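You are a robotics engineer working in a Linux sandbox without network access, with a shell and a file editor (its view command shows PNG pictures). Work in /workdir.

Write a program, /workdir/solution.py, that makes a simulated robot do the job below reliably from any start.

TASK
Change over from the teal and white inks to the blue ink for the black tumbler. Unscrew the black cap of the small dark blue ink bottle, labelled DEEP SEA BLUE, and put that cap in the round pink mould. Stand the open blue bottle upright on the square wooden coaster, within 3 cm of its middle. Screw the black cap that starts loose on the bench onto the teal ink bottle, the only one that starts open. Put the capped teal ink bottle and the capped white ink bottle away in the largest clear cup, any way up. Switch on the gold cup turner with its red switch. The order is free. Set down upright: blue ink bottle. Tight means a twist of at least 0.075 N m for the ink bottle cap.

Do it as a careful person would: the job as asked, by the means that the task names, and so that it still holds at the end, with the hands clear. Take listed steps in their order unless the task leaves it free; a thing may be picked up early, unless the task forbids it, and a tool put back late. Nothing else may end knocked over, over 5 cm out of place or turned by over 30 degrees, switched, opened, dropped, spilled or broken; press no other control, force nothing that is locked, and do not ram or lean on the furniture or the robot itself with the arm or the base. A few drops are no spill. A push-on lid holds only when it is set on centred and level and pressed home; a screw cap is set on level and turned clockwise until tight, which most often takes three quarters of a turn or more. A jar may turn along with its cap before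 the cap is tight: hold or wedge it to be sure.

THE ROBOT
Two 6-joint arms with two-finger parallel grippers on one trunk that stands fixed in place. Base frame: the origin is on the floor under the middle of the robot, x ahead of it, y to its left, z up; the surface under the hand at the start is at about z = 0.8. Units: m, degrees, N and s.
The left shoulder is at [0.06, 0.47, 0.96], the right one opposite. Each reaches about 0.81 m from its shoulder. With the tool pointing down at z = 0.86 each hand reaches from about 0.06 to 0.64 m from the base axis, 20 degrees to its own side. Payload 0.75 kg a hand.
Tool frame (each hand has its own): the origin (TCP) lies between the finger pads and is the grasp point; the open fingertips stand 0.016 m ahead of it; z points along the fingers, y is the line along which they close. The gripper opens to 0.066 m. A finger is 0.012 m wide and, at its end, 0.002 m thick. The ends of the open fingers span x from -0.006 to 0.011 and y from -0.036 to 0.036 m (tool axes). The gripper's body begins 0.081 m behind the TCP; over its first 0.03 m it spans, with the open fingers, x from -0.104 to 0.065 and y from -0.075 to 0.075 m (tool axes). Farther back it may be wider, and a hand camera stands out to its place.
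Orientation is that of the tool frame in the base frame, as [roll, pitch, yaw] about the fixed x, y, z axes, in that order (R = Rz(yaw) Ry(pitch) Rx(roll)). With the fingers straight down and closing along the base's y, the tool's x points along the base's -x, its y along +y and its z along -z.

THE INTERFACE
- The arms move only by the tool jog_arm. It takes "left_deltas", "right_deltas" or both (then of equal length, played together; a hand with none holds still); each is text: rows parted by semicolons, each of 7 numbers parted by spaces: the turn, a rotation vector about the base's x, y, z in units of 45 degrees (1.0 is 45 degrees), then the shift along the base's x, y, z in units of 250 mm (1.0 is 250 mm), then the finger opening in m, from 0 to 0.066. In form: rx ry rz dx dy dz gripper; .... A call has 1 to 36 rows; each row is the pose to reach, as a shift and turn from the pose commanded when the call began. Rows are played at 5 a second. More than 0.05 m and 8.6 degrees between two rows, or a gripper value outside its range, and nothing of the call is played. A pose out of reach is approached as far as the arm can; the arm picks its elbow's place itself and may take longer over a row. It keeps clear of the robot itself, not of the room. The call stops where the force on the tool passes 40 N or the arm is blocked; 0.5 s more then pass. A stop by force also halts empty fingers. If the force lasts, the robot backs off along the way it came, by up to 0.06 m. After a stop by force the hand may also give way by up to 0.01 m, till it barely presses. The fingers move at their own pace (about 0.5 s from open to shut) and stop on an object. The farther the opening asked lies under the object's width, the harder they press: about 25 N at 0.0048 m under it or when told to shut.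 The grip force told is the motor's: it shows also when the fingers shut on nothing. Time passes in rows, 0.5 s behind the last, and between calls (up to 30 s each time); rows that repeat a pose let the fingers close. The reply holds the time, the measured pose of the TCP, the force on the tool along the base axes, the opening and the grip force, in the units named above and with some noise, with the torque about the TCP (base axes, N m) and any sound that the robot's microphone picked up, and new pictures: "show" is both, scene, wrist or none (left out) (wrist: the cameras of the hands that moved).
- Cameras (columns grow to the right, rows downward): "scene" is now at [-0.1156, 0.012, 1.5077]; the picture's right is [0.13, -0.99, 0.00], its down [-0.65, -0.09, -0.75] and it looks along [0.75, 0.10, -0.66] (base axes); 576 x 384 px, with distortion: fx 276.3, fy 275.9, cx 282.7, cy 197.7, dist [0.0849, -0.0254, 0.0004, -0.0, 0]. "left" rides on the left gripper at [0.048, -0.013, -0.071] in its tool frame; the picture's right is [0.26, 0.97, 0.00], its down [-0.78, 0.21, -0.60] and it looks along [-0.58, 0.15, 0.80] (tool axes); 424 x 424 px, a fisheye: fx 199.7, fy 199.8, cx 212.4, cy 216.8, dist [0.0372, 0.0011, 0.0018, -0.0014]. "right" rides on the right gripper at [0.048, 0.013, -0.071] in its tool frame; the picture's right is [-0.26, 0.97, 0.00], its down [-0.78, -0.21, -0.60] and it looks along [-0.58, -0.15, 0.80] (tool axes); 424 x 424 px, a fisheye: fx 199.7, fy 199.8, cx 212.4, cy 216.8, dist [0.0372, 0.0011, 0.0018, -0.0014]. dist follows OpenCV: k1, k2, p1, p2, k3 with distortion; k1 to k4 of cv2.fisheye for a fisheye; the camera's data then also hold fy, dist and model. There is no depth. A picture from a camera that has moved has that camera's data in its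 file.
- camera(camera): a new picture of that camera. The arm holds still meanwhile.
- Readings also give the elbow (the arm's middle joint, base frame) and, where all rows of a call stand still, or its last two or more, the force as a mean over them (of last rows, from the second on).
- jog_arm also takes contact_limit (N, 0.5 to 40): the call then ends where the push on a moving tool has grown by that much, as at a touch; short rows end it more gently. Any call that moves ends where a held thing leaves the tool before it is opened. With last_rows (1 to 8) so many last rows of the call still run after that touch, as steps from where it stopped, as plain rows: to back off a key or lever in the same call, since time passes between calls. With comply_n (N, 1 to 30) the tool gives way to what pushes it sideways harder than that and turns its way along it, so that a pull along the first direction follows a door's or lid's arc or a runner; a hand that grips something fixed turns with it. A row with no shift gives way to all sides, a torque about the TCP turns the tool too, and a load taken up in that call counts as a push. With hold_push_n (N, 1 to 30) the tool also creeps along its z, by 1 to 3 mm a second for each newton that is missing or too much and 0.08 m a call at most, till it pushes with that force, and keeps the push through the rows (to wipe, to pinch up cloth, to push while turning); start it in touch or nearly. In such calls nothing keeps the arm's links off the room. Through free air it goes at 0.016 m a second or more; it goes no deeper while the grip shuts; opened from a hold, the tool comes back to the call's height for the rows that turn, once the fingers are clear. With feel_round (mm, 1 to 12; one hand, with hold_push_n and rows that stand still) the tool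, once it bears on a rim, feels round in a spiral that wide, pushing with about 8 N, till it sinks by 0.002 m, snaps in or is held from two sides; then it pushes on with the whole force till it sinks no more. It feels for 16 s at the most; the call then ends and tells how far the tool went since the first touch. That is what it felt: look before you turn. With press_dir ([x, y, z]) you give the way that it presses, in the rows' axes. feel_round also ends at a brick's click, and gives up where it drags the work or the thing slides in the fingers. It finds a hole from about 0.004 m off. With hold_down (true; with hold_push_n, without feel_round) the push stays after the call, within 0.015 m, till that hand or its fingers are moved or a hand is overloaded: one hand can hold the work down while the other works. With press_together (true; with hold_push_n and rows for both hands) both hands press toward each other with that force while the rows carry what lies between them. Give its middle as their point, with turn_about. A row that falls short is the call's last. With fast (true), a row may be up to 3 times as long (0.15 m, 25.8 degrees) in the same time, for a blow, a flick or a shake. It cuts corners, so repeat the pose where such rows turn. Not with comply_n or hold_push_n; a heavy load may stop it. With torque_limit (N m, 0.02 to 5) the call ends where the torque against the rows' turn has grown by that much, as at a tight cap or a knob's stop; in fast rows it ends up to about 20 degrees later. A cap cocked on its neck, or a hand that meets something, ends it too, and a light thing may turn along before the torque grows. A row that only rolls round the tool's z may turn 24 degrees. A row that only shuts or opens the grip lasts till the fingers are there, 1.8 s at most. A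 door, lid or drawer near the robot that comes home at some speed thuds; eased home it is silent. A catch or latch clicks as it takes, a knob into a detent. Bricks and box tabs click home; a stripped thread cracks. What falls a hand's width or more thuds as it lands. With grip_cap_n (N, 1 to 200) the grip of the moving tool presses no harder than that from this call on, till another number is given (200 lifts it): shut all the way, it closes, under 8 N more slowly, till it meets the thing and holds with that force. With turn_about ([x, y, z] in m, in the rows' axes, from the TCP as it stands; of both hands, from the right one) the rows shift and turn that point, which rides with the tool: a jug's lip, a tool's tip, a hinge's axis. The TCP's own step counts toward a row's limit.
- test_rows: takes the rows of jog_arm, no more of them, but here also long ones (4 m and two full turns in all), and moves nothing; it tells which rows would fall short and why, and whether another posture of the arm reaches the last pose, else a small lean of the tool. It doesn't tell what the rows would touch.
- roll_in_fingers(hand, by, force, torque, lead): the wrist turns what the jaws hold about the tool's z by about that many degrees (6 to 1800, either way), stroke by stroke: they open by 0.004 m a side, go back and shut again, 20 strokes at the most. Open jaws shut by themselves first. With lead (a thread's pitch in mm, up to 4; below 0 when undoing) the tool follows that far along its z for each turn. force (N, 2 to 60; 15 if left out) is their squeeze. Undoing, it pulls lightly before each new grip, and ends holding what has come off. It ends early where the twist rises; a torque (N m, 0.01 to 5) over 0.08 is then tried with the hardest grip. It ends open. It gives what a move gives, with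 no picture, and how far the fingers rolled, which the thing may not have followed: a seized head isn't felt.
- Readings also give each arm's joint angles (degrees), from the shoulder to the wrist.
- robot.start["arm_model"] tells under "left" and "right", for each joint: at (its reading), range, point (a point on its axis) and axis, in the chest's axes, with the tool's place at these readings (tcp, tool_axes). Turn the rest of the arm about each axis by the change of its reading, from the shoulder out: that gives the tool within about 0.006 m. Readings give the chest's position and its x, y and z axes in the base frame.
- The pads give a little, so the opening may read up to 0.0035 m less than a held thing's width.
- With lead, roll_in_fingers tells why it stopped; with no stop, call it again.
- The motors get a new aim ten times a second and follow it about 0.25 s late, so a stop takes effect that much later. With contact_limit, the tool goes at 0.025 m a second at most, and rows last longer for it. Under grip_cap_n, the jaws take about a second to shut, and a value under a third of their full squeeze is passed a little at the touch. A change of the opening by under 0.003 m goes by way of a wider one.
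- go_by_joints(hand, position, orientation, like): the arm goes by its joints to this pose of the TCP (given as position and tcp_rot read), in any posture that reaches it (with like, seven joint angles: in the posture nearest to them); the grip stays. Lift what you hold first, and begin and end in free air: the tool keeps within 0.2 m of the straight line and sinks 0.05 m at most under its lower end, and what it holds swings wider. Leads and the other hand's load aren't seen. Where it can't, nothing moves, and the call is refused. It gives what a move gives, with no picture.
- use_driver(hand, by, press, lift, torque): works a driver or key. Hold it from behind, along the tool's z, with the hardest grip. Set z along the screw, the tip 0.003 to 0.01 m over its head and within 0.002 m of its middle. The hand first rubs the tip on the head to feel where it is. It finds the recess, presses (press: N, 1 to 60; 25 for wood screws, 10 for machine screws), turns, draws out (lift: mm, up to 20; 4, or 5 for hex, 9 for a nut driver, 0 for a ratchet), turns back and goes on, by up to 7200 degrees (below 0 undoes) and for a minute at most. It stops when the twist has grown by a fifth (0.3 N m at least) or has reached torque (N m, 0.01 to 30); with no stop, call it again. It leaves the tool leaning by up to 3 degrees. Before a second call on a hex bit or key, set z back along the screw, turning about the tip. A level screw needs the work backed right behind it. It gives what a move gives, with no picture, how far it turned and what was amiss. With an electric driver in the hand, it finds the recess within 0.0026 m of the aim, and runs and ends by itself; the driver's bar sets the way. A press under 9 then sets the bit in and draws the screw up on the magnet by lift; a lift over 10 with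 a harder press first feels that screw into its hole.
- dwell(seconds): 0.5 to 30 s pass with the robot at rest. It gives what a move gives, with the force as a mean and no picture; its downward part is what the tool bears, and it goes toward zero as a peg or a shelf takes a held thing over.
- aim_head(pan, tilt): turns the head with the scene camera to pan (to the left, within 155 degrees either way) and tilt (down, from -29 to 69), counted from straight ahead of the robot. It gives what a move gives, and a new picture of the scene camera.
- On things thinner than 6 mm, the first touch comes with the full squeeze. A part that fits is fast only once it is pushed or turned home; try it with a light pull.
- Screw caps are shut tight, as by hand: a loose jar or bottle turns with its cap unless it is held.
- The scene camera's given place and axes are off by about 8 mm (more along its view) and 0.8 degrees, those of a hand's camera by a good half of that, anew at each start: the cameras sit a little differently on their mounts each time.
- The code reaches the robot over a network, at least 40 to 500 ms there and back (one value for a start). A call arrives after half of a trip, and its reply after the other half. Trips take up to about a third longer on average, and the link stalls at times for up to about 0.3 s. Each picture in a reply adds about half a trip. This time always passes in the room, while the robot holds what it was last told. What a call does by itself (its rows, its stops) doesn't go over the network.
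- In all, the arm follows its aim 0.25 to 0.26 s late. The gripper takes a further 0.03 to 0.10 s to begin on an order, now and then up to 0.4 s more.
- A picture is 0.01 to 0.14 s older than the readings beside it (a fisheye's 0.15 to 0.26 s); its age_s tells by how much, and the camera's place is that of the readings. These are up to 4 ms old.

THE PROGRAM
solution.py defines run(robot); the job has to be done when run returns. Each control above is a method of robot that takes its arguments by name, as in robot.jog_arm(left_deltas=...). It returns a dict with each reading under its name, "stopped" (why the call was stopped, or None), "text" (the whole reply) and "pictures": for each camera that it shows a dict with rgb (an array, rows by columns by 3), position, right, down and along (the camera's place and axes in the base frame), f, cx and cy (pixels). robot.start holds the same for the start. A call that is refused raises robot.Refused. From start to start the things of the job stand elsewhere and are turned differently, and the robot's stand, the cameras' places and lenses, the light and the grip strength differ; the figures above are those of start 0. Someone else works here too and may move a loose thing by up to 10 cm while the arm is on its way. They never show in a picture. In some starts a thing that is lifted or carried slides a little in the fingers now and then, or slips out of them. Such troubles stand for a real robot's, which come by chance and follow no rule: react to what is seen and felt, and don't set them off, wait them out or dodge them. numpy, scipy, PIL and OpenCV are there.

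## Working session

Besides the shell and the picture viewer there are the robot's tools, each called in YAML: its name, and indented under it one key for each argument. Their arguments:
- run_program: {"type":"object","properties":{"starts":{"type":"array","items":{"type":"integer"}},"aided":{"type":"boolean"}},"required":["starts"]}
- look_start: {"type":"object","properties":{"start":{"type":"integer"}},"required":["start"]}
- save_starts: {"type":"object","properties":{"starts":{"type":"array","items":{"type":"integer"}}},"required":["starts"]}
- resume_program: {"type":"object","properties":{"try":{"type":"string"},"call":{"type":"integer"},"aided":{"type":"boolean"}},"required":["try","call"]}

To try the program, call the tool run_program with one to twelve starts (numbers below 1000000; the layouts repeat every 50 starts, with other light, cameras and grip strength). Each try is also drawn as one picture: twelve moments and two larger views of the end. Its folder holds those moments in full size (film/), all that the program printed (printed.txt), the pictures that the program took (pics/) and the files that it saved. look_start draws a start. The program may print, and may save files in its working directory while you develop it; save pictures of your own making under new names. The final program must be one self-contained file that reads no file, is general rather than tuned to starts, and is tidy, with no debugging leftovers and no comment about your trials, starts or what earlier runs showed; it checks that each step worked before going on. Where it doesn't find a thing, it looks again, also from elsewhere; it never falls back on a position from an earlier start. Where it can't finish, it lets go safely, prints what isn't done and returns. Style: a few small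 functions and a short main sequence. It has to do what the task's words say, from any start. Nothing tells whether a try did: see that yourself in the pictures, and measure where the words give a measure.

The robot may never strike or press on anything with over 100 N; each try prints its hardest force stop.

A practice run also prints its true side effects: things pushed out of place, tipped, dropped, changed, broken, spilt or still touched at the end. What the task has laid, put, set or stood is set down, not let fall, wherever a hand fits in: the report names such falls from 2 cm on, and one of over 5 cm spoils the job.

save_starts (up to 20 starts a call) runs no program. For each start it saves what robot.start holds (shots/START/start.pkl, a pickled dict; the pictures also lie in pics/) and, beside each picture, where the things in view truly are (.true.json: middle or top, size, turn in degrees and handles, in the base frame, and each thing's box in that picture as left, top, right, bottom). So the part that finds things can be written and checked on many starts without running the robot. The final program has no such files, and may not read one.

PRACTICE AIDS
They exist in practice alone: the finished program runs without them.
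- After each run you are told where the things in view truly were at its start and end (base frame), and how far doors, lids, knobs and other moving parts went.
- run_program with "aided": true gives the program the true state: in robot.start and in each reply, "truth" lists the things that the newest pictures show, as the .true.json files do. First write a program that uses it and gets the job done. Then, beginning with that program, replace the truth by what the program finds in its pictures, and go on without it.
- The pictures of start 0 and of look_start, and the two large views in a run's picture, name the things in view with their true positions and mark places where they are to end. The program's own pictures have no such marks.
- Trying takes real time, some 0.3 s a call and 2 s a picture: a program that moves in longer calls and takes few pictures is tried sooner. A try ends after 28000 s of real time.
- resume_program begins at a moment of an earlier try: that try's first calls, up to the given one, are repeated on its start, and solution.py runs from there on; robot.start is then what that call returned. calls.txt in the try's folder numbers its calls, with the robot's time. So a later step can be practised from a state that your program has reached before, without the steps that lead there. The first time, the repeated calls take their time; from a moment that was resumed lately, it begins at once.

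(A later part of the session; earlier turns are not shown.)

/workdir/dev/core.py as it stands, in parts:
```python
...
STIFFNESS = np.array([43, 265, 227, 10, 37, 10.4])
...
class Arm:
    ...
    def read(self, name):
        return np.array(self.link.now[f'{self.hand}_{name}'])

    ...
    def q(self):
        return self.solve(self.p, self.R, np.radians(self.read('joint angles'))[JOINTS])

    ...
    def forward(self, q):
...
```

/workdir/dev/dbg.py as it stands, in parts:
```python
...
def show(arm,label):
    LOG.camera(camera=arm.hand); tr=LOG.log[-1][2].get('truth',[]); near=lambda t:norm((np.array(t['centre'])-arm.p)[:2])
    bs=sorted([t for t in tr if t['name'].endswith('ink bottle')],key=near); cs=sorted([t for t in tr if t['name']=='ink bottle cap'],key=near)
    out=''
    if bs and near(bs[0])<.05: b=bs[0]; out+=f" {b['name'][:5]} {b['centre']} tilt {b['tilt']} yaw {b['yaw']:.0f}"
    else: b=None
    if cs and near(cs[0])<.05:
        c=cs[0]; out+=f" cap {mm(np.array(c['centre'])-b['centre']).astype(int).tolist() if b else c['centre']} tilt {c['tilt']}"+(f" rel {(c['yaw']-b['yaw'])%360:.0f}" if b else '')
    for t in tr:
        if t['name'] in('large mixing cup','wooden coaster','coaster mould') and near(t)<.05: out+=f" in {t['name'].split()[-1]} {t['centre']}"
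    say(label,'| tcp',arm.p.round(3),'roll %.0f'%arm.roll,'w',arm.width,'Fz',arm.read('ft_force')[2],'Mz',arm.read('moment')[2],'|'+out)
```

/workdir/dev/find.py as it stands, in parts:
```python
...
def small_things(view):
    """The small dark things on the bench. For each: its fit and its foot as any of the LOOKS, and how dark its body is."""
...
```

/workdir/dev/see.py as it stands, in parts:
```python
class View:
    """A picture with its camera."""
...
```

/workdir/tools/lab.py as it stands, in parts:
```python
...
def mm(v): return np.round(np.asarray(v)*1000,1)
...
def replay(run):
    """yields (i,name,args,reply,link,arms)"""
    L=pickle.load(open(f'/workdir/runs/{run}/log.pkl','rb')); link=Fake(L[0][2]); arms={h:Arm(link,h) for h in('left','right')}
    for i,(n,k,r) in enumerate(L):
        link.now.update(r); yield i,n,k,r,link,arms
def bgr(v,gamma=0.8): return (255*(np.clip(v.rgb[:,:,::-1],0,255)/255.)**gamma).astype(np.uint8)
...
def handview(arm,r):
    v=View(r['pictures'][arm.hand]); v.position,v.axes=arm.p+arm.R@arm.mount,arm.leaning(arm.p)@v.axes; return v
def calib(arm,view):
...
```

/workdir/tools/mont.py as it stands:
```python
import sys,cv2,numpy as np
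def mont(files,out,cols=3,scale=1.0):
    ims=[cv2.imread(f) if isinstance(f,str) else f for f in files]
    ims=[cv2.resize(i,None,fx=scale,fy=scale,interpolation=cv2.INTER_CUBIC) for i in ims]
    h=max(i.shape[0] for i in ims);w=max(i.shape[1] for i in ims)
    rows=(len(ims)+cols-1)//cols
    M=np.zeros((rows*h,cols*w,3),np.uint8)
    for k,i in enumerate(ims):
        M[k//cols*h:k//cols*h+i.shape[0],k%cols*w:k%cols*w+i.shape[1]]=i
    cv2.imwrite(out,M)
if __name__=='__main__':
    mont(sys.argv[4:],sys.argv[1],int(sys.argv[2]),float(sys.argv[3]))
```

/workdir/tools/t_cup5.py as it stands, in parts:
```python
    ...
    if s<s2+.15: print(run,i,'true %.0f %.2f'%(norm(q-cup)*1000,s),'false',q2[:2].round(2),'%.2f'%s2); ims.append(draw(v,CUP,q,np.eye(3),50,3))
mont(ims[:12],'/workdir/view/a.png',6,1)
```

```bash
cd /workdir/tools; python3 - <<'E'
from lab import *
for i,n,k,r,link,arms in replay('027_start21'):
    if i in (0,1,2,3,4,5) or i>=53:
        a=arms['left']; b=arms['right']
        print(i,n,a.p,'F',a.read('ft_force'),'q',a.read('joint angles'),'| R',b.p, b.read('joint angles'), b.read('elbow'))
    if i==64: print(r['text']); print(k)
E
sed -n '/===== put_blue_cap_in_mould/,/===== put_cap_on_teal/p' ../runs/027_start25/debug.txt | cut -c1-220
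```

```text
0 start [0.2639 0.1211 1.1687] F [ 0.7 -0.4 -0.7] q [ 59.7  15.9   0.   47.1  -0.1 117.8  59.5] | R [ 0.2625 -0.1244  1.1696] [ 59.7  14.8   0.   48.5   0.  117.3  59.5] [ 0.126  -0.3567  1.2363]
1 go_by_joints [0.3029 0.4692 1.1154] F [11.1 -1.5  8.2] q [  0.1 -20.1   0.  100.    0.1 101.6   0. ] | R [ 0.2626 -0.1244  1.1696] [ 59.7  14.9   0.   48.5  -0.1 117.3  59.5] [ 0.126  -0.3567  1.2363]
2 camera [0.3029 0.4692 1.1154] F [11.1 -1.5  8.2] q [  0.1 -20.1   0.  100.    0.1 101.6   0. ] | R [ 0.2626 -0.1244  1.1696] [ 59.7  14.9   0.   48.5  -0.1 117.3  59.5] [ 0.126  -0.3567  1.2363]
3 go_by_joints [0.3026 0.4696 1.1148] F [ 9.  -0.4  5.1] q [  0.  -20.2   0.  100.2   0.1 101.5  -0.1] | R [ 0.3035 -0.4686  1.1152] [  0.3 -20.    0.   99.9  -0.1 101.6   0.2] [ 0.0127 -0.4687  1.2606]
4 camera [0.3026 0.4696 1.1148] F [ 9.  -0.4  5.1] q [  0.  -20.2   0.  100.2   0.1 101.5  -0.1] | R [ 0.3035 -0.4686  1.1152] [  0.3 -20.    0.   99.9  -0.1 101.6   0.2] [ 0.0127 -0.4687  1.2606]
5 aim_head [0.3025 0.4697 1.1147] F [ 8.4 -0.7  3.7] q [  0.  -20.3   0.  100.2   0.1 101.5  -0.1] | R [ 0.3033 -0.4698  1.1142] [  0.1 -20.    0.  100.1  -0.1 101.5   0.1] [ 0.0127 -0.4687  1.2606]
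53 camera [0.4351 0.0589 0.8765] F [-7.5  9.5  2.6] q [ 48.   45.8   0.   53.9  -1.1  79.2 -89.4] | R [ 0.4497 -0.0463  0.9331] [47.4 45.1  0.  44.4 -0.1 84.4 -0.2] [ 0.2306 -0.2789  1.1296]
54 jog_arm [0.443  0.0593 0.8774] F [-15.5  14.9  -0.6] q [ 47.4  46.4   0.   52.5  -1.2  79.1 -89.6] | R [ 0.4507 -0.0469  0.9333] [47.3 45.1  0.  44.4 -0.2 84.4 -0.2] [ 0.2315 -0.2822  1.131 ]
55 jog_arm [0.4441 0.0589 0.8774] F [-5.2  5.1  1.3] q [ 47.4  46.6   0.   52.3  -1.2  79.  -89.8] | R [ 0.451  -0.0472  0.9334] [47.3 45.1  0.  44.4 -0.2 84.4 -0.2] [ 0.2303 -0.284   1.1311]
56 jog_arm [0.4531 0.0601 0.9085] F [-4.1  3.6 -2.4] q [ 46.7  46.7   0.   46.1  -1.3  84.6 -91.1] | R [ 0.4561 -0.0518  0.9342] [46.7 45.   0.  44.4 -0.3 84.4  0.2] [ 0.2367 -0.2869  1.1308]
57 jog_arm [0.4629 0.0618 0.9278] F [ 13.9 -14.9   5.2] q [ 45.7  46.7   0.   42.5  -1.   86.7 -92.2] | R [ 0.4575 -0.0531  0.9343] [46.5 45.   0.  44.4 -0.4 84.4  0.4] [ 0.2367 -0.2869  1.1308]
58 jog_arm [0.4626 0.062  0.9283] F [ 0.6 -0.1  0.2] q [ 45.7  46.5   0.   42.6  -0.8  86.7 -92.2] | R [ 0.4573 -0.053   0.9342] [46.6 45.   0.  44.4 -0.5 84.4 -0.1] [ 0.2367 -0.2869  1.1308]
59 jog_arm [0.4625 0.0624 0.929 ] F [-10.6   9.8  -2.3] q [ 45.6  46.5   0.   42.5  -0.8  86.9 -92.9] | R [ 0.456  -0.0521  0.9344] [46.7 45.   0.  44.4 -0.5 84.4 -0.2] [ 0.2357 -0.2873  1.1286]
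60 jog_arm [0.4618 0.0632 0.928 ] F [ 3.2 -1.6  2.9] q [ 45.6  46.5   0.   42.8  -0.7  86.9 -92.9] | R [ 0.4558 -0.0519  0.9343] [46.7 45.   0.  44.4 -0.5 84.4 -0.2] [ 0.2357 -0.2873  1.1286]
61 jog_arm [0.4612 0.0644 0.9275] F [-12.3  13.   -4.6] q [ 45.6  46.3   0.   43.2  -0.7  87.  -93.1] | R [ 0.455  -0.051   0.9341] [46.8 45.   0.  44.4 -0.3 84.4 -0.1] [ 0.2357 -0.2873  1.1286]
62 camera [0.4612 0.0644 0.9275] F [-12.3  13.   -4.6] q [ 45.6  46.3   0.   43.2  -0.7  87.  -93.1] | R [ 0.455  -0.051   0.9341] [46.8 45.   0.  44.4 -0.3 84.4 -0.1] [ 0.2357 -0.2873  1.1286]
63 camera [0.4612 0.0644 0.9275] F [-12.3  13.   -4.6] q [ 45.6  46.3   0.   43.2  -0.7  87.  -93.1] | R [ 0.455  -0.051   0.9341] [46.8 45.   0.  44.4 -0.3 84.4 -0.1] [ 0.2357 -0.2873  1.1286]
64 jog_arm [0.4653 0.067  0.9359] F [-14.8  16.4  -6.4] q [ 45.   45.    0.   44.1  -0.6  86.  -93.2] | R [ 0.4532 -0.0491  0.9356] [47.  44.9  0.  44.4 -0.2 84.4  0.3] [ 0.2313 -0.285   1.129 ]
clock: 90.0
left_position: [0.4653, 0.067, 0.9359]
left_tcp_rot: [175.1, -0.8, 41.9]
left_ft_force: [-14.8, 16.4, -6.4]
left_moment: [-0.25, -0.16, 0.04]
left_gripper_width: 0.0339
left_gripper_force: 0.0
left_joint angles: [45.0, 45.0, 0.0, 44.1, -0.6, 86.0, -93.2]
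left_elbow: [0.2402, 0.2891, 1.1296]
right_position: [0.4532, -0.0491, 0.9356]
right_tcp_rot: [-179.8, 6.4, -133.3]
right_ft_force: [-7.8, -7.4, -3.8]
right_moment: [0.33, -0.23, 0.0]
right_gripper_width: 0.0658
right_gripper_force: 0.1
right_joint angles: [47.0, 44.9, 0.0, 44.4, -0.2, 84.4, 0.3]
right_elbow: [0.2313, -0.285, 1.129]
left joints allow a turn about the tool's z of: [80.0, -260.0]
chest position: [-0.0, 0.0, 0.96]
chest axes: [[1.0, 0.0, 0.0], [0.0, 1.0, 0.0], [0.0, 0.0, 1.0]]
head pan, tilt: [-0.1, 52.0]
stops so far: 1, the hardest at 40 N
stopped in row 5 (left hand): the force on the tool passed its limit at 40 N (the readings are from after the stop) (hand on the other arm); the commanded pose is now the measured one
{'left_deltas': '-0.014892 -0.015553 0.015027 0.035331 0.019534 0.012973 0.033700; -0.056206 -0.054659 0.017736 0.030900 0.024594 0.109817 0.033700; -0.091631 -0.088410 0.018639 0.027650 0.027919 0.191321 0.033700; -0.127060 -0.122163 0.019538 0.024523 0.031117 0.272872 0.033700; -0.127060 -0.122163 0.019538 0.024523 0.031117 0.272872 0.033700; -0.127060 -0.122163 0.019538 0.024523 0.031117 0.272872 0.033700; -0.113617 -0.110233 0.015306 0.029465 0.024667 0.238779 0.033700'}
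[122 191s] ===== put_blue_cap_in_mould
[129 203s] above [ 0.2695 -0.3625  0.81  ] 0.99
[133 209s]   over [2.3 0.7 0. ] 0.8
[135 214s] STOP jog_arm stopped in row 8 (right hand): the force on the tool passed its limit at 43 N (the readings are from after the stop); the commanded pose is now the measured one
[135 214s] TROUBLE stopped in row 8 (right hand): the force on the tool passed its limit at 43 N (the readings are from after the stop); the commanded pose is now the measured one
[136 214s] then | tcp [0.301 0.47  1.116] roll -0 w 0.0658 Fz 2.3 Mz 0.0 |
[137 214s] then | tcp [ 0.256 -0.365  0.82 ] roll -164 w 0.02 Fz 9.0 Mz 0.0 | cap [0.261, -0.367, 0.823] tilt 1 in mould [0.271, -0.368, 0.807]
[138 214s] ===== put_blue_cap_in_mould
[145 236s]   touch -6.0 [-1.2 -0.2  0.4]
[160 267s] search cap [ 0.2991 -0.0928  0.8   ] 1.0
[162 269s] locate [ 0.2946 -0.0938  0.7931] seen lean [ 1.4 -1.1 -0. ] score 0.85 mark 1.0 body 0.88 cap ('true', [5.4, -8.2])
[165 275s]   track drift [-0.1 -5.   0.8] off [ 0.3  4.9 53. ] 0.92
[167 277s]   track drift [ 1.5 -0.  -0.6] off [-0.9 -0.7 30.5] 0.86
[169 279s]   track drift [ 0.1 -0.2  0. ] off [-1.   0.3 23.3] 0.84
[171 282s]   track drift [ 0.7  0.2 -0.1] off [-0.6 -1.2 16.8] 0.86
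[172 284s] take cap roll 0 width 0.0209 foot [ 1.   0.  16.8] force 33.3
[173 284s] taken | tcp [ 0.298 -0.098  0.819] roll -0 w 0.0209 Fz 0.2 Mz 0.04 | cap [0.3, -0.102, 0.818] tilt 1
[177 292s] above [ 0.2635 -0.354   0.81  ] 0.99
[180 297s]   over [ -0.  -11.1   0. ] 0.8
[182 302s] STOP jog_arm stopped in row 8 (right hand): the force on the tool passed its limit at 43 N (the readings are from after the stop); the commanded pose is now the measured one
[182 302s] TROUBLE stopped in row 8 (right hand): the force on the tool passed its limit at 43 N (the readings are from after the stop); the commanded pose is now the measured one
[183 302s] then | tcp [0.301 0.47  1.116] roll -0 w 0.0658 Fz 0.3 Mz 0.01 |
[184 302s] then | tcp [ 0.268 -0.351  0.821] roll -0 w 0.0209 Fz 2.9 Mz 0.03 | cap [0.27, -0.354, 0.821] tilt 1 in mould [0.271, -0.367, 0.807]
[185 302s] ===== put_blue_cap_in_mould
[190 318s]   touch -6.0 [-0.7  0.2 -0.8]
[205 348s] search cap [ 0.2989 -0.0927  0.8   ] 1.0
[207 351s] locate [ 0.2942 -0.0938  0.7936] seen lean [ 1.5 -1.2 -0. ] score 0.84 mark 1.0 body 0.91 cap ('true', [4.8, -8.2])
[210 356s]   track drift [-0.3 -5.1  0.8] off [-0.4  5.7 52.9] 0.93
[212 359s]   track drift [ 1.8  0.1 -0.9] off [-1.6  0.2 30.3] 0.82
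[214 361s]   track drift [ 0.2 -0.5  0.1] off [-1.3  0.3 21.3] 0.75
[216 363s]   track drift [0.5 0.1 0.2] off [-0.8 -0.2 19. ] 0.78
[217 365s] take cap roll 0 width 0.0207 foot [ 1.9 -0.  19. ] force 33.2
[218 365s] taken | tcp [ 0.297 -0.097  0.821] roll -0 w 0.0207 Fz 1.6 Mz -0.03 | cap [0.3, -0.102, 0.817] tilt 1
[222 373s] above [ 0.264  -0.3525  0.81  ] 0.99
[226 380s]   over [ -0.2 -11.3   0. ] 0.79
[228 385s]   touch -6.0 [ 1.5  1.8 -1.4]
[234 395s] cap in mould | tcp [ 0.269 -0.348  0.93 ] roll 1 w 0.0337 Fz -3.4 Mz 0.01 | cap [0.267, -0.352, 0.821] tilt 0 in mould [0.27, -0.364, 0.807]
[235 395s] stands [-2.2  8.2  0. ] 1.0
[238 401s] ===== put_cap_on_teal
```

View /workdir/runs/027_start21/film.png

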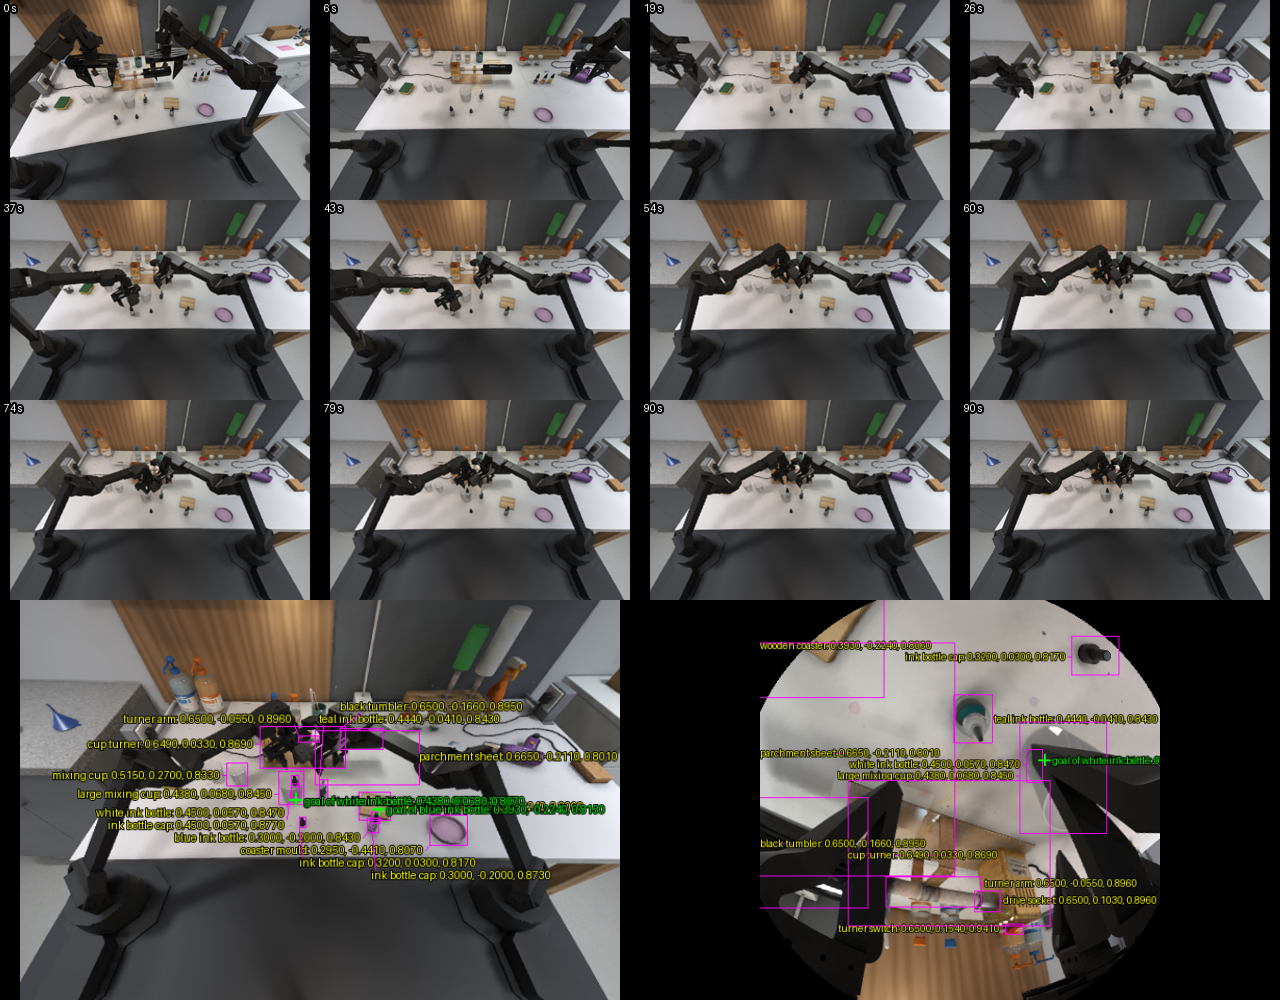

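```bash
cd /workdir/tools; python3 - <<'E'
from lab import *
for run,rng in (('027_start25',[*range(132,138),*range(180,185),*range(226,234)]),):
  for i,n,k,r,link,arms in replay(run):
    if i in rng:
        a=arms['right']; p,R,J=a.forward(a.q)
        print(i,n,a.p,'F',a.read('ft_force'),'M',a.read('moment'),'q',a.read('joint angles'),'c',(J[2]**2/STIFFNESS).sum().round(5))
        if n=='jog_arm': print('    ',[mm(np.array(row.split(),float)[3:6]*.25).tolist() for row in k['right_deltas'].split(';')])
E
for s in 22 23; do sed -n '/===== put_cap_on_teal/,/===== tighten/p' ../runs/027_start$s/debug.txt | cut -c1-200; echo; done
```

```text
132 jog_arm [ 0.2694 -0.363   0.8605] F [2.3 0.3 0.2] M [ 0.03  0.09 -0.06] q [  25.5   -8.9    0.   142.2    2.6   45.5 -166.1] c 0.00043
     [[-1.1, -1.3, 3.7], [5.7, 2.8, 1.0], [5.7, 2.8, 1.0], [5.7, 2.8, 1.0], [2.9, 1.3, 1.8]]
133 camera [ 0.2694 -0.363   0.8605] F [2.3 0.3 0.2] M [ 0.03  0.09 -0.06] q [  25.5   -8.9    0.   142.2    2.6   45.5 -166.1] c 0.00043
134 jog_arm [ 0.2571 -0.3661  0.8319] F [-3.7 -0.5  1.5] M [-0.1   0.39  0.01] q [  26.    -5.3    0.   146.1    3.1   38.8 -163.7] c 0.00035
     [[-5.4, -2.6, 0.2], [-9.1, -3.3, -9.2], [-11.0, -3.5, -16.6], [-12.9, -3.7, -23.9], [-14.8, -3.9, -31.2], [-14.8, -3.9, -31.2], [-14.8, -3.9, -31.2], [-10.2, -2.1, -26.8]]
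135 jog_arm [ 0.2565 -0.3652  0.8204] F [-0.2  1.2  9. ] M [-0.14 -0.14  0.  ] q [  26.2   -2.9    0.   146.9    3.7   35.6 -164. ] c 0.00033
     [[-7.6, -3.7, -1.5], [-8.6, -3.9, -7.1], [-7.7, -3.4, -10.9], [-6.7, -2.9, -14.6], [-5.8, -2.4, -18.4], [-4.8, -1.9, -22.2], [-4.8, -1.9, -22.2], [-4.8, -1.9, -22.2], [0.1, 0.1, -17.9]]
136 camera [ 0.2565 -0.3652  0.8204] F [-0.2  1.2  9. ] M [-0.14 -0.14  0.  ] q [  26.2   -2.9    0.   146.9    3.7   35.6 -164. ] c 0.00033
137 camera [ 0.2565 -0.3652  0.8204] F [-0.2  1.2  9. ] M [-0.14 -0.14  0.  ] q [  26.2   -2.9    0.   146.9    3.7   35.6 -164. ] c 0.00033
180 camera [ 0.2614 -0.3533  0.8573] F [ 2.6  3.7 -1.4] M [ 0.18 -0.14 -0.13] q [ 30.1  -9.3   0.  143.4  -0.1  43.9   0.2] c 0.00042
181 jog_arm [ 0.2662 -0.3519  0.8311] F [4.1 1.3 1.2] M [ 0.03  0.06 -0.17] q [ 29.8  -3.5   0.  144.2  -0.1  37.5  -0.2] c 0.00038
     [[-2.0, 0.3, -1.5], [-1.3, -0.2, -11.4], [-0.3, -0.3, -19.9], [0.7, -0.3, -28.4], [0.7, -0.3, -28.4], [0.7, -0.3, -28.4], [1.7, 0.8, -25.3]]
182 jog_arm [ 0.2684 -0.351   0.8207] F [-3.3 -4.1  2.9] M [ 0.27 -0.16  0.03] q [ 29.8  -1.2   0.  144.6  -0.1  34.3  -0.4] c 0.00037
     [[1.2, 1.0, -2.5], [0.4, 0.2, -7.3], [0.1, -0.2, -10.8], [-0.3, -0.5, -14.3], [-0.7, -0.8, -17.8], [-1.0, -1.1, -21.2], [-1.0, -1.1, -21.2], [-1.0, -1.1, -21.2], [0.2, 0.1, -18.1]]
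183 camera [ 0.2684 -0.351   0.8207] F [-3.3 -4.1  2.9] M [ 0.27 -0.16  0.03] q [ 29.8  -1.2   0.  144.6  -0.1  34.3  -0.4] c 0.00037
184 camera [ 0.2684 -0.351   0.8207] F [-3.3 -4.1  2.9] M [ 0.27 -0.16  0.03] q [ 29.8  -1.2   0.  144.6  -0.1  34.3  -0.4] c 0.00037
226 camera [ 0.263  -0.3533  0.8583] F [-3.4 -1.8 -0.8] M [ 0.01 -0.04 -0.02] q [ 29.9  -9.    0.  142.8  -0.1  44.5  -0.1] c 0.00043
227 jog_arm [ 0.2653 -0.3506  0.8341] F [1.6 2.9 1.4] M [-0.24  0.31 -0.03] q [ 30.3  -4.1   0.  144.   -0.3  38.2  -0.4] c 0.00039
     [[-1.7, -1.0, -2.2], [-1.6, -0.7, -11.6], [-0.7, -0.1, -19.6], [0.1, 0.5, -27.7], [0.1, 0.5, -27.7], [0.1, 0.5, -27.7], [2.2, 1.3, -24.8]]
228 jog_arm [ 0.2672 -0.3497  0.8206] F [-5.  -2.2 23. ] M [-0.24  0.64  0.1 ] q [ 30.2  -1.3   0.  144.8  -0.3  34.1  -0.1] c 0.00037
     [[-1.2, -0.2, -1.6], [-1.8, -1.0, -6.4], [-1.8, -1.2, -10.1], [-1.7, -1.4, -13.7], [-1.7, -1.6, -17.3], [-1.6, -1.8, -20.9], [-1.6, -1.8, -20.9], [-1.6, -1.8, -20.9], [0.3, -0.2, -18.0]]
229 jog_arm [ 0.2676 -0.3494  0.821 ] F [-4.9 -3.2  1.9] M [ 0.15 -0.16  0.03] q [ 30.2  -1.3   0.  144.7  -0.3  34.1  -0.1] c 0.00037
     [[2.3, 2.5, 5.9], [2.3, 2.5, 5.9], [2.3, 2.5, 5.9], [2.3, 2.5, 5.9], [2.3, 2.5, 5.9]]
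230 jog_arm [ 0.2681 -0.3497  0.8212] F [-2.2 -2.3 -1.2] M [ 0.1  -0.19  0.12] q [ 30.2  -1.4   0.  144.7  -0.4  34.2  -0.2] c 0.00038
     [[0.0, 0.0, 0.0], [0.0, 0.0, 0.0], [0.0, 0.0, 0.0], [0.0, 0.0, 0.0]]
231 jog_arm [ 0.2687 -0.3485  0.8563] F [ 4.1  2.6 -5.4] M [-0.01  0.01  0.01] q [ 30.5  -7.8   0.  142.1  -0.5  43.3   0.1] c 0.00044
     [[2.8, 1.3, 3.6], [3.4, 1.6, 13.7], [3.2, 1.5, 22.5], [2.9, 1.4, 31.4], [2.7, 1.2, 40.2], [2.7, 1.2, 40.2], [2.7, 1.2, 40.2], [1.1, 0.2, 37.1]]
232 jog_arm [ 0.2656 -0.3492  0.9302] F [-2.  -1.9 -3.6] M [-0.09  0.15  0.05] q [ 30.5 -18.2   0.  134.7  -0.2  61.5   0.5] c 0.00055
     [[1.3, 1.2, 1.9], [1.3, 1.0, 27.9], [0.6, 0.6, 52.6], [-0.2, 0.1, 77.3], [-0.2, 0.1, 77.3], [-0.2, 0.1, 77.3], [-0.9, 0.1, 74.0]]
233 jog_arm [ 0.2687 -0.3484  0.9305] F [-3.3 -3.1 -3.4] M [ 0.1  -0.2   0.01] q [ 30.6 -17.6   0.  134.1  -0.4  61.5   1.2] c 0.00056
     [[-1.6, -0.8, -1.8], [2.0, -0.1, -2.2], [2.0, -0.1, -2.2], [2.0, -0.1, -2.2], [0.9, 0.1, -1.7]]
[132 205s] ===== put_cap_on_teal
[139 219s] search open [ 0.386  -0.1404  0.8   ] 0.98
[141 221s] locate [ 0.3839 -0.1383  0.7991] seen lean [-1.3 -1.6 -0. ] score 0.74 mark 1.0 body 0.99 open ('true', [-3.9, 2.3])
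[144 225s]   track drift [-4.1  0.8 -0. ] off [ 2.7 -2.2 78.6] 0.87
[146 228s]   track drift [-0.6  0.9  0. ] off [-0.6 -1.7 57.2] 0.91
[148 230s]   track drift [-0.5  0.2 -0. ] off [ 0.7 -0.1 48.3] 0.84
[150 232s]   track drift [-0.1 -0.2  0. ] off [ 0.4 -0.4 44.4] 0.74
[151 233s] take open roll 0 width 0.0264 foot [ 2.5  0.  44.4] force 29.1
[152 233s] taken | tcp [ 0.38  -0.135  0.846] roll 2 w 0.0264 Fz 0.2 Mz -0.04 | teal  [0.38, -0.135, 0.843] tilt 0 yaw -51
[152 233s] relay right 0.0 [ 0.3839 -0.1383  0.8011] [ 0.27   -0.01    0.8011] True
[157 244s]   touch -6.0 [0.5 1.9 0.9]
[163 253s] relayed | tcp [ 0.272 -0.006  0.93 ] roll 4 w 0.0392 Fz -4.2 Mz 0.0 | teal  [0.271, -0.006, 0.843] tilt 0 yaw -31
[169 266s] search open [ 0.2674 -0.0061  0.8011] 1.0
[171 268s] locate [ 0.2698 -0.0069  0.7962] seen lean [1.3 0.4 0. ] score 0.72 mark 1.0 body 0.99 open ('true', [1.2, 0.9])
[173 270s]   track drift [ 0.4 -1.6 -0. ] off [  0.2   1.2 135. ] 1.0
[176 274s]   track drift [ 0.5  0.6 -0. ] off [ -0.    0.1 108.7] 0.97
[178 277s]   track drift [0.1 0.1 0. ] off [-0.8  0.8 92.1] 0.89
[184 287s] search cap [0.317  0.0266 0.8   ] 1.0
[186 289s] locate [0.321  0.0294 0.7937] seen lean [-1.  1. -0.] score 1.0 mark 1.0 body 0.91 cap ('true', [-1.0, 0.6])
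[189 294s]   track drift [-1.   2.6 -0. ] off [ 0.3 -1.9 53.2] 1.0
[191 297s]   track drift [-0.   0.7 -0.1] off [ 0.8 -1.1 31.5] 1.0
[193 299s]   track drift [ 0.  -0.5 -0.1] off [ 0.2  0.5 24.6] 0.98
[195 300s]   track drift [-0.3  0.5 -0. ] off [ 0.5 -1.  18.6] 0.91
[196 302s] take cap roll 50 width 0.0206 foot [ 3.3 -0.  18.6] force 29.0
[197 302s] taken | tcp [0.319 0.029 0.817] roll 51 w 0.0206 Fz 0.5 Mz 0.0 | cap [0.32, 0.03, 0.817] tilt 0
[205 317s]   track drift [-0.1 -0.2  0. ] off [  0.3   0.4 135.1] 0.96
[207 322s]   near [ 0.2  1.3 22. ]
[208 324s]   near [-0.2 -1.  18.7]
[209 325s]   near [ 0.4 -1.7 18.2]
[211 327s] pushed [ 1.3 -2.7 15.3] | tcp [ 0.272 -0.007  0.889] roll -160 w 0.0206 Fz 9.2 Mz -0.02 | teal  [0.271, -0.007, 0.843] tilt 1 yaw -31 cap [2, -4, 46] tilt 1 rel 145
[211 327s] TROUBLE the cap caught on the neck
[212 327s] then | tcp [ 0.272 -0.007  0.889] roll -160 w 0.0206 Fz 9.2 Mz -0.02 | teal  [0.271, -0.007, 0.843] tilt 1 yaw -31 cap [2, -4, 46] tilt 1 rel 145
[213 327s] then | tcp [ 0.301 -0.471  1.116] roll 0 w 0.0392 Fz 0.3 Mz -0.04 |
[214 327s] ===== put_cap_on_teal
[220 345s]   touch -6.0 [-0.5  0.2 -0.2]
[235 376s] search open [ 0.2677 -0.0065  0.8   ] 1.0
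[237 378s] locate [ 0.2691 -0.0069  0.7962] seen lean [ 0.8 -0.2  0. ] score 0.75 mark 1.0 body 0.99 open ('true', [1.9, -0.1])
[239 380s]   track drift [ 0.3 -1.2 -0. ] off [  0.3   1.  134.7] 0.99
[242 384s]   track drift [ 0.7  0.6 -0. ] off [ -1.1  -0.4 109.1] 0.94
[244 386s]   track drift [ 1.  -0.3  0. ] off [-1.9 -0.7 88.9] 0.87
[246 388s]   track drift [-0.2 -0.   0. ] off [ 1.4 -0.3 92.2] 0.88
[252 398s] search cap [0.3144 0.0285 0.8   ] 1.0
[254 400s] locate [0.3203 0.0308 0.7954] seen lean [-1.   1.9 -0. ] score 1.0 mark 1.0 body 0.88 cap ('true', [-1.3, 0.2])
[257 405s]   track drift [-0.4  1.6  0.6] off [ 1.5 -1.9 53.3] 0.99
[259 408s]   track drift [-0.3  0.6 -0.3] off [-0.2  0.3 30.7] 1.0
[261 410s]   track drift [-0.   0.5  0.2] off [ 0.3  0.6 22.5] 0.94
[263 412s]   track drift [-0.1 -0.  -0.2] off [ 0.9 -0.5 19.7] 0.92
[264 414s] take cap roll 50 width 0.0207 foot [ 2.7 -0.  19.7] force 29.1
[265 414s] taken | tcp [0.319 0.031 0.818] roll 51 w 0.0207 Fz 2.5 Mz 0.05 | cap [0.32, 0.031, 0.817] tilt 1
[273 428s]   track drift [-0.  -0.1 -0. ] off [  0.1   0.  133.2] 1.0
[275 433s]   near [-0.5 -0.4 21.4]
[277 435s] pushed [-0.3 -0.7  6.8] | tcp [ 0.27  -0.006  0.881] roll -160 w 0.0207 Fz 0.5 Mz 0.0 | teal  [0.271, -0.007, 0.843] tilt 1 yaw -31 cap [0, -1, 37] tilt 2 rel 145
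[279 437s] pushed [-0.3 -0.2  1.7] | tcp [ 0.27  -0.005  0.876] roll -160 w 0.0207 Fz 15.4 Mz 0.03 | teal  [0.272, -0.007, 0.843] tilt 1 yaw -31 cap [-1, -1, 32] tilt 1 rel 145
[281 442s] spun [ 2.2 -0.4 54.3] | tcp [ 0.271 -0.006  0.873] roll 159 w 0.0207 Fz 15.8 Mz -0.01 | teal  [0.273, -0.008, 0.843] tilt 1 yaw -37 cap [-1, 0, 30] tilt 2 rel 193
[285 447s] hangs 0.95
[286 447s] lifted | tcp [ 0.27  -0.006  0.909] roll 159 w 0.0207 Fz -6.2 Mz 0.03 | teal  [0.272, -0.007, 0.879] tilt 1 yaw -37 cap [0, -1, 31] tilt 1 rel 193
[286 447s] ===== tighten_teal_cap

[138 250s] ===== put_cap_on_teal
[144 263s] search open [0.2983 0.0055 0.8   ] 0.83
[146 266s] locate [0.2999 0.0034 0.7946] seen lean [ 2.4 -1.7 -0. ] score 0.77 mark 1.0 body 0.97 open ('true', [-3.9, -5.4])
[148 269s]   track drift [ 1.3 -3.2 -0. ] off [ -3.7   4.2 133.4] 0.98
[150 272s]   track drift [-0.  -0.4  0. ] off [  0.5   1.7 134.7] 0.92
[152 274s]   track drift [-0.1 -0.5 -0. ] off [ -0.6  -0.5 136.4] 0.9
[155 279s]   track drift [0.  0.9 0. ] off [ -0.1  -2.  109.7] 0.99
[157 282s]   track drift [-0.3  0.3  0. ] off [-0.5 -1.  91.8] 0.77
[163 294s] search cap [0.3239 0.0873 0.8   ] 1.0
[166 299s] search cap [0.325  0.0866 0.8   ] 0.98
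[168 302s] locate [0.3262 0.0801 0.7921] seen lean [1.8 0.6 0. ] score 0.67 mark 1.0 body 0.93 cap ('true', [-6.2, -0.1])
[168 302s] seek failed cap [0.3117 0.0749 0.8   ]
[172 308s] search cap [0.2928 0.002  0.8   ] 0.51
[174 311s] locate [ 0.2676 -0.0089  0.803 ] seen lean [  4.3 -14.9  -0. ] score 0.51 mark 0.63 body 0.52 cap None
[174 311s] seek failed cap [ 0.2929 -0.004   0.8   ]
[174 311s] TROUBLE it was not found
[175 311s] then | tcp [ 0.292 -0.004  0.927] roll -160 w 0.0657 Fz 2.5 Mz -0.03 | teal  [0.296, -0.002, 0.843] tilt 0 yaw -41
[176 311s] then | tcp [ 0.3   -0.47   1.117] roll -0 w 0.0331 Fz 0.0 Mz 0.01 |
[177 311s] ===== put_cap_on_teal
[186 335s] search open [0.2987 0.0056 0.8   ] 0.81
[188 338s] locate [0.3001 0.0038 0.7943] seen lean [ 2.2 -1.7 -0. ] score 0.79 mark 1.0 body 0.95 open ('true', [-4.1, -5.8])
[190 341s]   track drift [ 1.2 -3.3 -0. ] off [ -2.6   5.2 132. ] 0.84
[192 343s]   track drift [-0.1 -0.5  0. ] off [ -1.5   1.1 133.3] 0.88
[194 346s]   track drift [-0.3 -0.1  0. ] off [ -0.5  -0.3 134.4] 0.91
[197 351s]   track drift [0.  0.1 0. ] off [  0.7  -1.1 111.4] 0.98
[199 354s]   track drift [ 0.5 -0.2  0. ] off [-0.8  1.4 92.2] 0.85
[201 356s]   track drift [-0.3  0.5  0. ] off [ 0.8 -2.2 93.6] 0.77
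[203 359s]   track drift [-0.3  0.1  0. ] off [-0.2 -0.5 90. ] 0.81
[209 372s] search cap [0.3248 0.0871 0.8   ] 1.0
[211 374s] locate [0.3231 0.0862 0.7936] seen lean [-0.3 -0.8  0. ] score 0.76 mark 1.0 body 0.93 cap ('true', [-3.1, -6.2])
[214 381s]   track drift [-1.6 -0.1  2.5] off [ 2.7 -0.3 52.3] 1.0
[216 384s]   track drift [ 0.  -0.  -0.2] off [ 0.1 -0.7 31.5] 1.0
[218 386s]   track drift [ 0.1 -0.   0.1] off [-0.9  0.8 22.6] 1.0
[220 389s]   track drift [-0.  -0.2 -0.4] off [-0.1 -0.6 19.5] 1.0
[221 391s] take cap roll -10 width 0.0207 foot [ 2.9  0.  19.5] force 24.5
[222 391s] taken | tcp [0.324 0.083 0.821] roll -13 w 0.0207 Fz 1.6 Mz 0.03 | cap [0.32, 0.079, 0.817] tilt 0
[230 408s]   track drift [ 0.3 -0.4 -0. ] off [ -1.8   1.  134.1] 0.94
[232 410s]   track drift [-0.2  0.3 -0. ] off [  2.   -0.4 135.1] 0.74
[234 413s]   track drift [-0.   0.5 -0. ] off [  0.7  -0.5 131. ] 0.68
[236 418s]   near [-0.6  1.6 19.5]
[237 420s]   near [ 0.3 -0.2 20.7]
[239 423s] pushed [ 1.1 -3.3 12. ] | tcp [0.302 0.    0.886] roll -161 w 0.0206 Fz 6.9 Mz 0.03 | teal  [0.296, -0.003, 0.843] tilt 1 yaw -41 cap [1, -2, 40] tilt 1 rel 94
[239 423s] TROUBLE the cap caught on the neck
[240 423s] then | tcp [0.302 0.    0.886] roll -161 w 0.0206 Fz 6.9 Mz 0.03 | teal  [0.296, -0.003, 0.843] tilt 1 yaw -41 cap [1, -2, 40] tilt 1 rel 94
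[241 423s] then | tcp [ 0.3   -0.47   1.117] roll 0 w 0.0331 Fz 0.3 Mz 0.02 |
[242 423s] ===== put_cap_on_teal
[248 443s]   touch -6.0 [ 2.  -2.4 -0.2]
[264 478s] search open [0.2989 0.0054 0.8   ] 0.79
[267 483s] search open [0.2999 0.005  0.8   ] 0.73
[269 486s] locate [0.3001 0.0028 0.7951] seen lean [ 2.1 -1.4  0. ] score 0.76 mark 1.0 body 0.96 open ('true', [-4.1, -4.8])
[271 488s]   track drift [ 2.  -3.6  0. ] off [ -2.2   4.1 134.9] 0.98
[273 491s]   track drift [-0.4  0.1 -0. ] off [  0.9  -0.3 135.1] 1.0
[276 496s]   track drift [-0.3 -0.  -0. ] off [  0.5  -1.4 110.8] 0.96
[278 499s]   track drift [0.1 0.2 0. ] off [-1.1  0.5 93.5] 0.87
[284 511s] search cap [0.3263 0.0839 0.8   ] 1.0
[287 516s] search cap [0.3267 0.083  0.8   ] 0.99
[289 518s] locate [0.3295 0.0778 0.792 ] seen lean [1.9 1.2 0. ] score 0.83 mark 1.0 body 0.9 cap ('true', [-7.5, -0.8])
[292 524s]   track drift [-4.9  2.  -0.4] off [ 4.  -1.2 52.2] 0.87
[294 527s]   track drift [-0.2  0.5 -0.2] off [ 0.4 -1.1 32.2] 0.79
[296 530s]   track drift [-0.3  0.4  0.3] off [ 0.8 -0.6 24.5] 0.77
[298 533s]   track drift [ 0.2 -0.2 -0.1] off [ 0.7 -0.4 19.6] 0.75
[299 535s] take cap roll -60 width 0.0209 foot [ 3.1  0.  19.6] force 23.7
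[300 535s] taken | tcp [0.327 0.081 0.82 ] roll -62 w 0.0209 Fz -0.5 Mz -0.02 | cap [0.322, 0.077, 0.817] tilt 1
[308 551s]   track drift [-0.2  0.1 -0. ] off [  0.8  -0.3 136.4] 0.84
[310 556s]   near [-0.3  0.9 21.9]
[312 559s] pushed [ 0.4 -0.7  8.8] | tcp [0.301 0.002 0.885] roll -161 w 0.0209 Fz 5.7 Mz 0.01 | teal  [0.296, -0.003, 0.843] tilt 0 yaw -41 cap [0, -1, 40] tilt 1 rel 45
[314 562s] pushed [ 0.3 -1.9  8.1] | tcp [0.301 0.001 0.885] roll -161 w 0.0209 Fz 16.1 Mz 0.0 | teal  [0.296, -0.003, 0.843] tilt 1 yaw -41 cap [0, -2, 40] tilt 3 rel 45
[316 567s] spun [ 1.  -0.7 53.7] | tcp [0.3   0.001 0.874] roll 158 w 0.0209 Fz 14.0 Mz 0.06 | teal  [0.296, -0.004, 0.843] tilt 1 yaw -48 cap [0, 0, 30] tilt 1 rel 92
[320 573s] hangs 0.98
[321 573s] lifted | tcp [0.3   0.001 0.909] roll 158 w 0.0209 Fz -5.7 Mz -0.04 | teal  [0.296, -0.005, 0.878] tilt 1 yaw -48 cap [0, 0, 30] tilt 1 rel 92
[321 573s] ===== tighten_teal_cap
```

```bash
cd /workdir/tools; python3 - <<'E'
from lab import *
ims=[]
for run,idx in (('027_start21',5),('027_start26',None)):
  for i,n,k,r,link,arms in replay(run):
    if k.get('tag')=='survey' and (i==idx or (idx is None and 20<i<120)):
        v=View(r['pictures']['scene']); print(run,i)
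        for fits,feet,body in small_things(v): print('  ',np.round(fits,1),feet[int(np.argmax(fits))],round(body,2))
        ims.append(cv2.resize(bgr(v)[90:260,150:430],None,fx=3,fy=3,interpolation=cv2.INTER_CUBIC))
mont(ims,'/workdir/view/a.png',2,1)
E
sed -n 1,75p ../runs/027_start26/debug.txt | grep -v "track" | cut -c1-200;  grep -h "locate " ../runs/027*/debug.txt | sed -E 's/.*score ([0-9.]+) mark ([0-9.]+) body ([-0-9.]+) ([a-z]+) (.).*/\4 \1,\2,\3\5/' | sort | awk '{a[$1]=a[$1]" "$2} END{for(k in a) print k,a[k]}'
```

```text
027_start21 5
   [32.  42.7 28.1] [0.3175 0.1631 0.8   ] 0.35
   [26.8 42.2 31.7] [ 0.3176 -0.1908  0.8   ] 0.43
   [24.2 28.7 28.9] [ 0.4619 -0.0284  0.8   ] 0.31
   [24.4 18.4 14.5] [0.3387 0.0427 0.8   ] 0.1
   [-6.5 -9.5  6.1] [ 0.3149 -0.3829  0.8   ] 0.49
   [-2.5 -9.3  4.1] [0.5343 0.3742 0.8   ] 0.27
027_start26 31
   [37.4 45.7 27.7] [ 0.3156 -0.0888  0.8   ] 0.65
   [35.  49.5 32.1] [0.3184 0.2663 0.8   ] 0.36
   [30.6 34.4 23.1] [0.3012 0.1341 0.8   ] 0.65
   [12.4  5.8 12.5] [0.2764 0.1092 0.8   ] 0.13
   [-11.6 -17.4   6. ] [ 0.2672 -0.2576  0.8   ] 0.41
   [-2.  -7.8  4.3] [0.5254 0.3966 0.8   ] 0.27
027_start26 54
   [37.1 45.5 27.8] [ 0.3156 -0.0888  0.8   ] 0.66
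   [34.4 48.7 31.7] [0.3184 0.2663 0.8   ] 0.35
   [30.9 34.7 23.3] [0.3012 0.1341 0.8   ] 0.65
   [12.6  6.3 12.9] [0.2764 0.1092 0.8   ] 0.13
   [-11.3 -17.6   6.3] [ 0.2672 -0.2576  0.8   ] 0.39
   [-2.2 -8.   4.1] [0.5254 0.3966 0.8   ] 0.27
027_start26 103
   [31.6 39.5 30. ] [0.3031 0.1313 0.8   ] 0.66
   [30.8 37.7 23.2] [ 0.3226 -0.0937  0.8   ] 0.66
   [23.8 32.3 23.3] [0.4158 0.1646 0.8   ] 0.24
   [10.3  2.2  9.8] [0.2845 0.102  0.8   ] 0.14
   [-10.1 -11.    5.8] [ 0.2709 -0.2621  0.8   ] 0.46
   [ -4.1 -11.1   4.1] [0.528  0.3926 0.8   ] 0.28
[2 2s] calib left [ 1.  -1.2 -3.5] 0.99
[3 2s] calib right [-1.  -2.9 -4.4] 1.0
[3 2s] ===== put_white_in_cup
[8 10s] search white [0.3023 0.2492 0.8   ] 0.92
[11 14s] search white [0.3034 0.2478 0.8   ] 0.94
[13 16s] locate [0.3006 0.2424 0.7951] seen lean [ 2.9 -4.7  0. ] score 0.78 mark 1.0 body 0.19 white ('true', [-0.6, 7.6])
[23 27s] take white roll 90 width 0.0202 foot [ 2.7 -0.  74.2] force 21.1
[24 27s] taken | tcp [0.3   0.24  0.873] roll 82 w 0.0202 Fz 0.6 Mz 0.0 | white [0.3, 0.25, 0.843] tilt 1 yaw -90 cap [1, 0, 30] tilt 1 rel 0
[25 29s] STOP jog_arm stopped in row 8 (left hand): the held thing left the tool; the commanded pose is now the measured one
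[25 29s] TROUBLE stopped in row 8 (left hand): the held thing left the tool; the commanded pose is now the measured one
[26 29s] then | tcp [0.3   0.238 0.99 ] roll 78 w 0.0 Fz -3.9 Mz 0.0 | white [0.299, 0.248, 0.843] tilt 0 yaw -89 cap [0, 0, 30] tilt 0 rel 0
[27 29s] then | tcp [ 0.3   -0.47   1.158] roll -0 w 0.0661 Fz 0.1 Mz 0.0 |
[28 29s] ===== put_white_in_cup
[31 34s] strays [[0.356, 0.287, 0.8], [0.339, 0.144, 0.8]]
[36 43s] lying [0.3078 0.2703 0.7996] 256 roll -115 0.66 0.52
[43 58s] lying [0.3534 0.1137 0.7984] 153 roll -24 0.61 0.48
[50 74s] lying [0.3234 0.1629 0.7987] 262 roll -131 0.63 0.48
[58 90s] search white [0.301  0.2465 0.8   ] 0.92
[61 93s] search white [0.3024 0.2452 0.8   ] 0.94
[63 95s] locate [0.3001 0.2417 0.796 ] seen lean [ 2.1 -3.8  0. ] score 0.81 mark 0.99 body 0.14 white ('true', [-1.1, 6.3])
[73 106s] take white roll 90 width 0.0205 foot [ 3.1 -0.  73.7] force 21.2
[74 106s] taken | tcp [0.299 0.238 0.873] roll 84 w 0.0205 Fz 2.3 Mz 0.04 | white [0.299, 0.247, 0.843] tilt 1 yaw -89 cap [0, 0, 30] tilt 1 rel 0
[79 113s] above [0.3952 0.1577 0.8   ] 1.0
[83 118s] above [0.3954 0.1562 0.8   ] 0.87
[85 121s]   cup [-0.4  1.4  0. ] 1.0
[87 123s]   cup [0. 0. 0.] 1.0
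[89 125s]   cup [ 1.2 -0.6  0. ] 0.98
[91 130s]   touch -6.0 [ 1.4 -0.3  1.1]
[92 130s] in cup | tcp [0.384 0.142 0.877] roll 86 w 0.0206 Fz 8.5 Mz -0.02 | white [0.385, 0.152, 0.847] tilt 1 yaw -91 cap [0, 0, 30] tilt 0 rel 0 in cup [0.395, 0.163, 0.845]
[98 138s] let go | tcp [0.385 0.143 0.93 ] roll 80 w 0.0332 Fz 0.6 Mz -0.05 | white [0.385, 0.151, 0.847] tilt 0 yaw -93 cap [0, 0, 30] tilt 0 rel 0 in cup [0.395, 0.162, 0.845]
[99 138s]   cup [ 0.8 -2.1  0. ] 1.0
[102 144s] ===== loosen_blue_cap
[109 157s] search dark [0.2689 0.0912 0.8   ] 0.81
[112 160s] search dark [0.2645 0.0826 0.8   ] 0.51
[114 162s] locate [0.2523 0.0717 0.82  ] seen lean [11.  -9.9  0.2] score 0.46 mark 0.82 body 0.85 dark None
[114 162s] seek failed dark [0.3031 0.1313 0.8   ]
[119 172s] search dark [ 0.2973 -0.0993  0.8   ] 1.0
[122 176s] search dark [ 0.2989 -0.0992  0.8   ] 0.93
[124 178s] locate [ 0.299  -0.0989  0.7964] seen lean [0.1 0.2 0. ] score 0.73 mark 0.91 body 0.97 dark ('true', [1.0, -1.1])
[138 192s] take dark roll 130 width 0.0211 foot [ 3.7  0.  76.6] force 20.7
[139 192s] taken | tcp [ 0.3   -0.1    0.877] roll 130 w 0.0211 Fz -0.6 Mz 0.01 | blue  [0.3, -0.1, 0.843] tilt 0 yaw -90 cap [0, 0, 30] tilt 0 rel 0
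[150 210s] holder seen [ 9.4 23.9 -4.6] [-4.7  0.5 -4.1] 0.75
[154 213s] holder seen [ 7.3 24.4  0.6] [-4.2  0.5 -3.6] 0.54
[159 221s] held 0.0244 | tcp [ 0.42  -0.121  1.049] roll 120 w 0.0211 Fz 1.7 Mz 0.01 | blue  [0.42, -0.12, 1.016] tilt 0 yaw -93 cap [0, 0, 30] tilt 0 rel 0
[162 226s] loosened | tcp [ 0.417 -0.12   1.052] roll -150 w 0.0211 Fz -4.0 Mz -0.07 | blue  [0.419, -0.12, 1.017] tilt 0 yaw -93 cap [0, 0, 32] tilt 0 rel 270
[165 234s] ===== open_blue_on_coaster
[171 245s] above [ 0.4384 -0.1682  0.812 ] 0.86
[175 250s] above [ 0.4384 -0.1682  0.812 ] 0.91
[179 255s]   over [1.5 1.5 0. ] 0.66
[181 260s]   touch -6.0 [-0.6  0.5  0.7]
[182 260s] stood | tcp [ 0.436 -0.171  0.889] roll 165 w 0.0211 Fz 8.8 Mz 0.01 | blue  [0.436, -0.172, 0.855] tilt 4 yaw -53 cap [1, 2, 32] tilt 4 rel 270 in coaster [0.438, -0.172, 0.806]
[184 261s] pressed | tcp [ 0.434 -0.172  0.888] roll 165 w 0.0211 Fz 15.1 Mz 0.02 | blue  [0.435, -0.172, 0.855] tilt 2 yaw -53 cap [0, 0, 32] tilt 2 rel 270 in coaster [0.438, -0.172, 0.806]
[186 266s] unscrewed | tcp [ 0.434 -0.171  0.887] roll -165 w 0.0211 Fz 16.0 Mz -0.08 | blue  [0.436, -0.172, 0.855] tilt 1 yaw -42 cap [0, 1, 32] tilt 1 rel 229 in coaster [0.438, -0.172, 0.806]
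[190 270s] hangs 0.58
[191 270s] lifted | tcp [ 0.431 -0.173  0.928] roll -165 w 0.0211 Fz 0.5 Mz 0.04 | blue  [0.433, -0.173, 0.855] tilt 0 yaw -44 cap [0, 0, 73] tilt 0 rel 231 in coaster [0.438, -0.172, 0.806]
[193 272s] stands [-5.5 -3.1  0. ] 0.81
[193 272s] ===== put_blue_cap_in_mould
[198 279s] above [ 0.2565 -0.314   0.81  ] 0.99
[201 283s]   over [3. 0. 0.] 0.8
[203 288s]   touch -6.0 [-1.7 -1.  -2.9]
[210 299s] cap in mould | tcp [ 0.245 -0.319  0.93 ] roll -161 w 0.0339 Fz -0.6 Mz 0.07 | cap [0.25, -0.318, 0.821] tilt 0 in mould [0.255, -0.318, 0.807]
cap  0.51,0.63,0.52N 0.67,1.0,0.93( 0.76,1.0,0.93( 0.83,1.0,0.9( 0.84,1.0,0.91( 0.85,1.0,0.88( 0.94,1.0,0.93( 0.97,1.0,0.82( 0.99,1.0,0.89( 1.0,1.0,0.85( 1.0,1.0,0.88( 1.0,1.0,0.91( 1.0,1.0,0.91(
dark  0.46,0.82,0.85N 0.63,0.88,0.96( 0.66,0.88,0.97( 0.69,0.86,0.97( 0.71,0.79,0.96( 0.73,0.91,0.97( 0.83,0.82,0.96( 0.85,0.86,0.95(
white  0.4,0.68,0.05N 0.78,1.0,0.19( 0.81,0.99,0.14( 0.85,1.0,0.11( 0.86,0.99,0.16( 0.88,0.99,0.17( 0.89,0.98,0.2( 0.89,0.99,0.12( 0.93,1.0,0.22( 0.93,1.0,0.27(
open  0.58,1.0,0.79( 0.62,1.0,1.0( 0.66,1.0,0.93( 0.72,1.0,0.98( 0.72,1.0,0.99( 0.74,1.0,0.99( 0.75,1.0,0.99( 0.76,1.0,0.96( 0.76,1.0,0.97( 0.77,1.0,0.88( 0.77,1.0,0.97( 0.79,1.0,0.95(
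```

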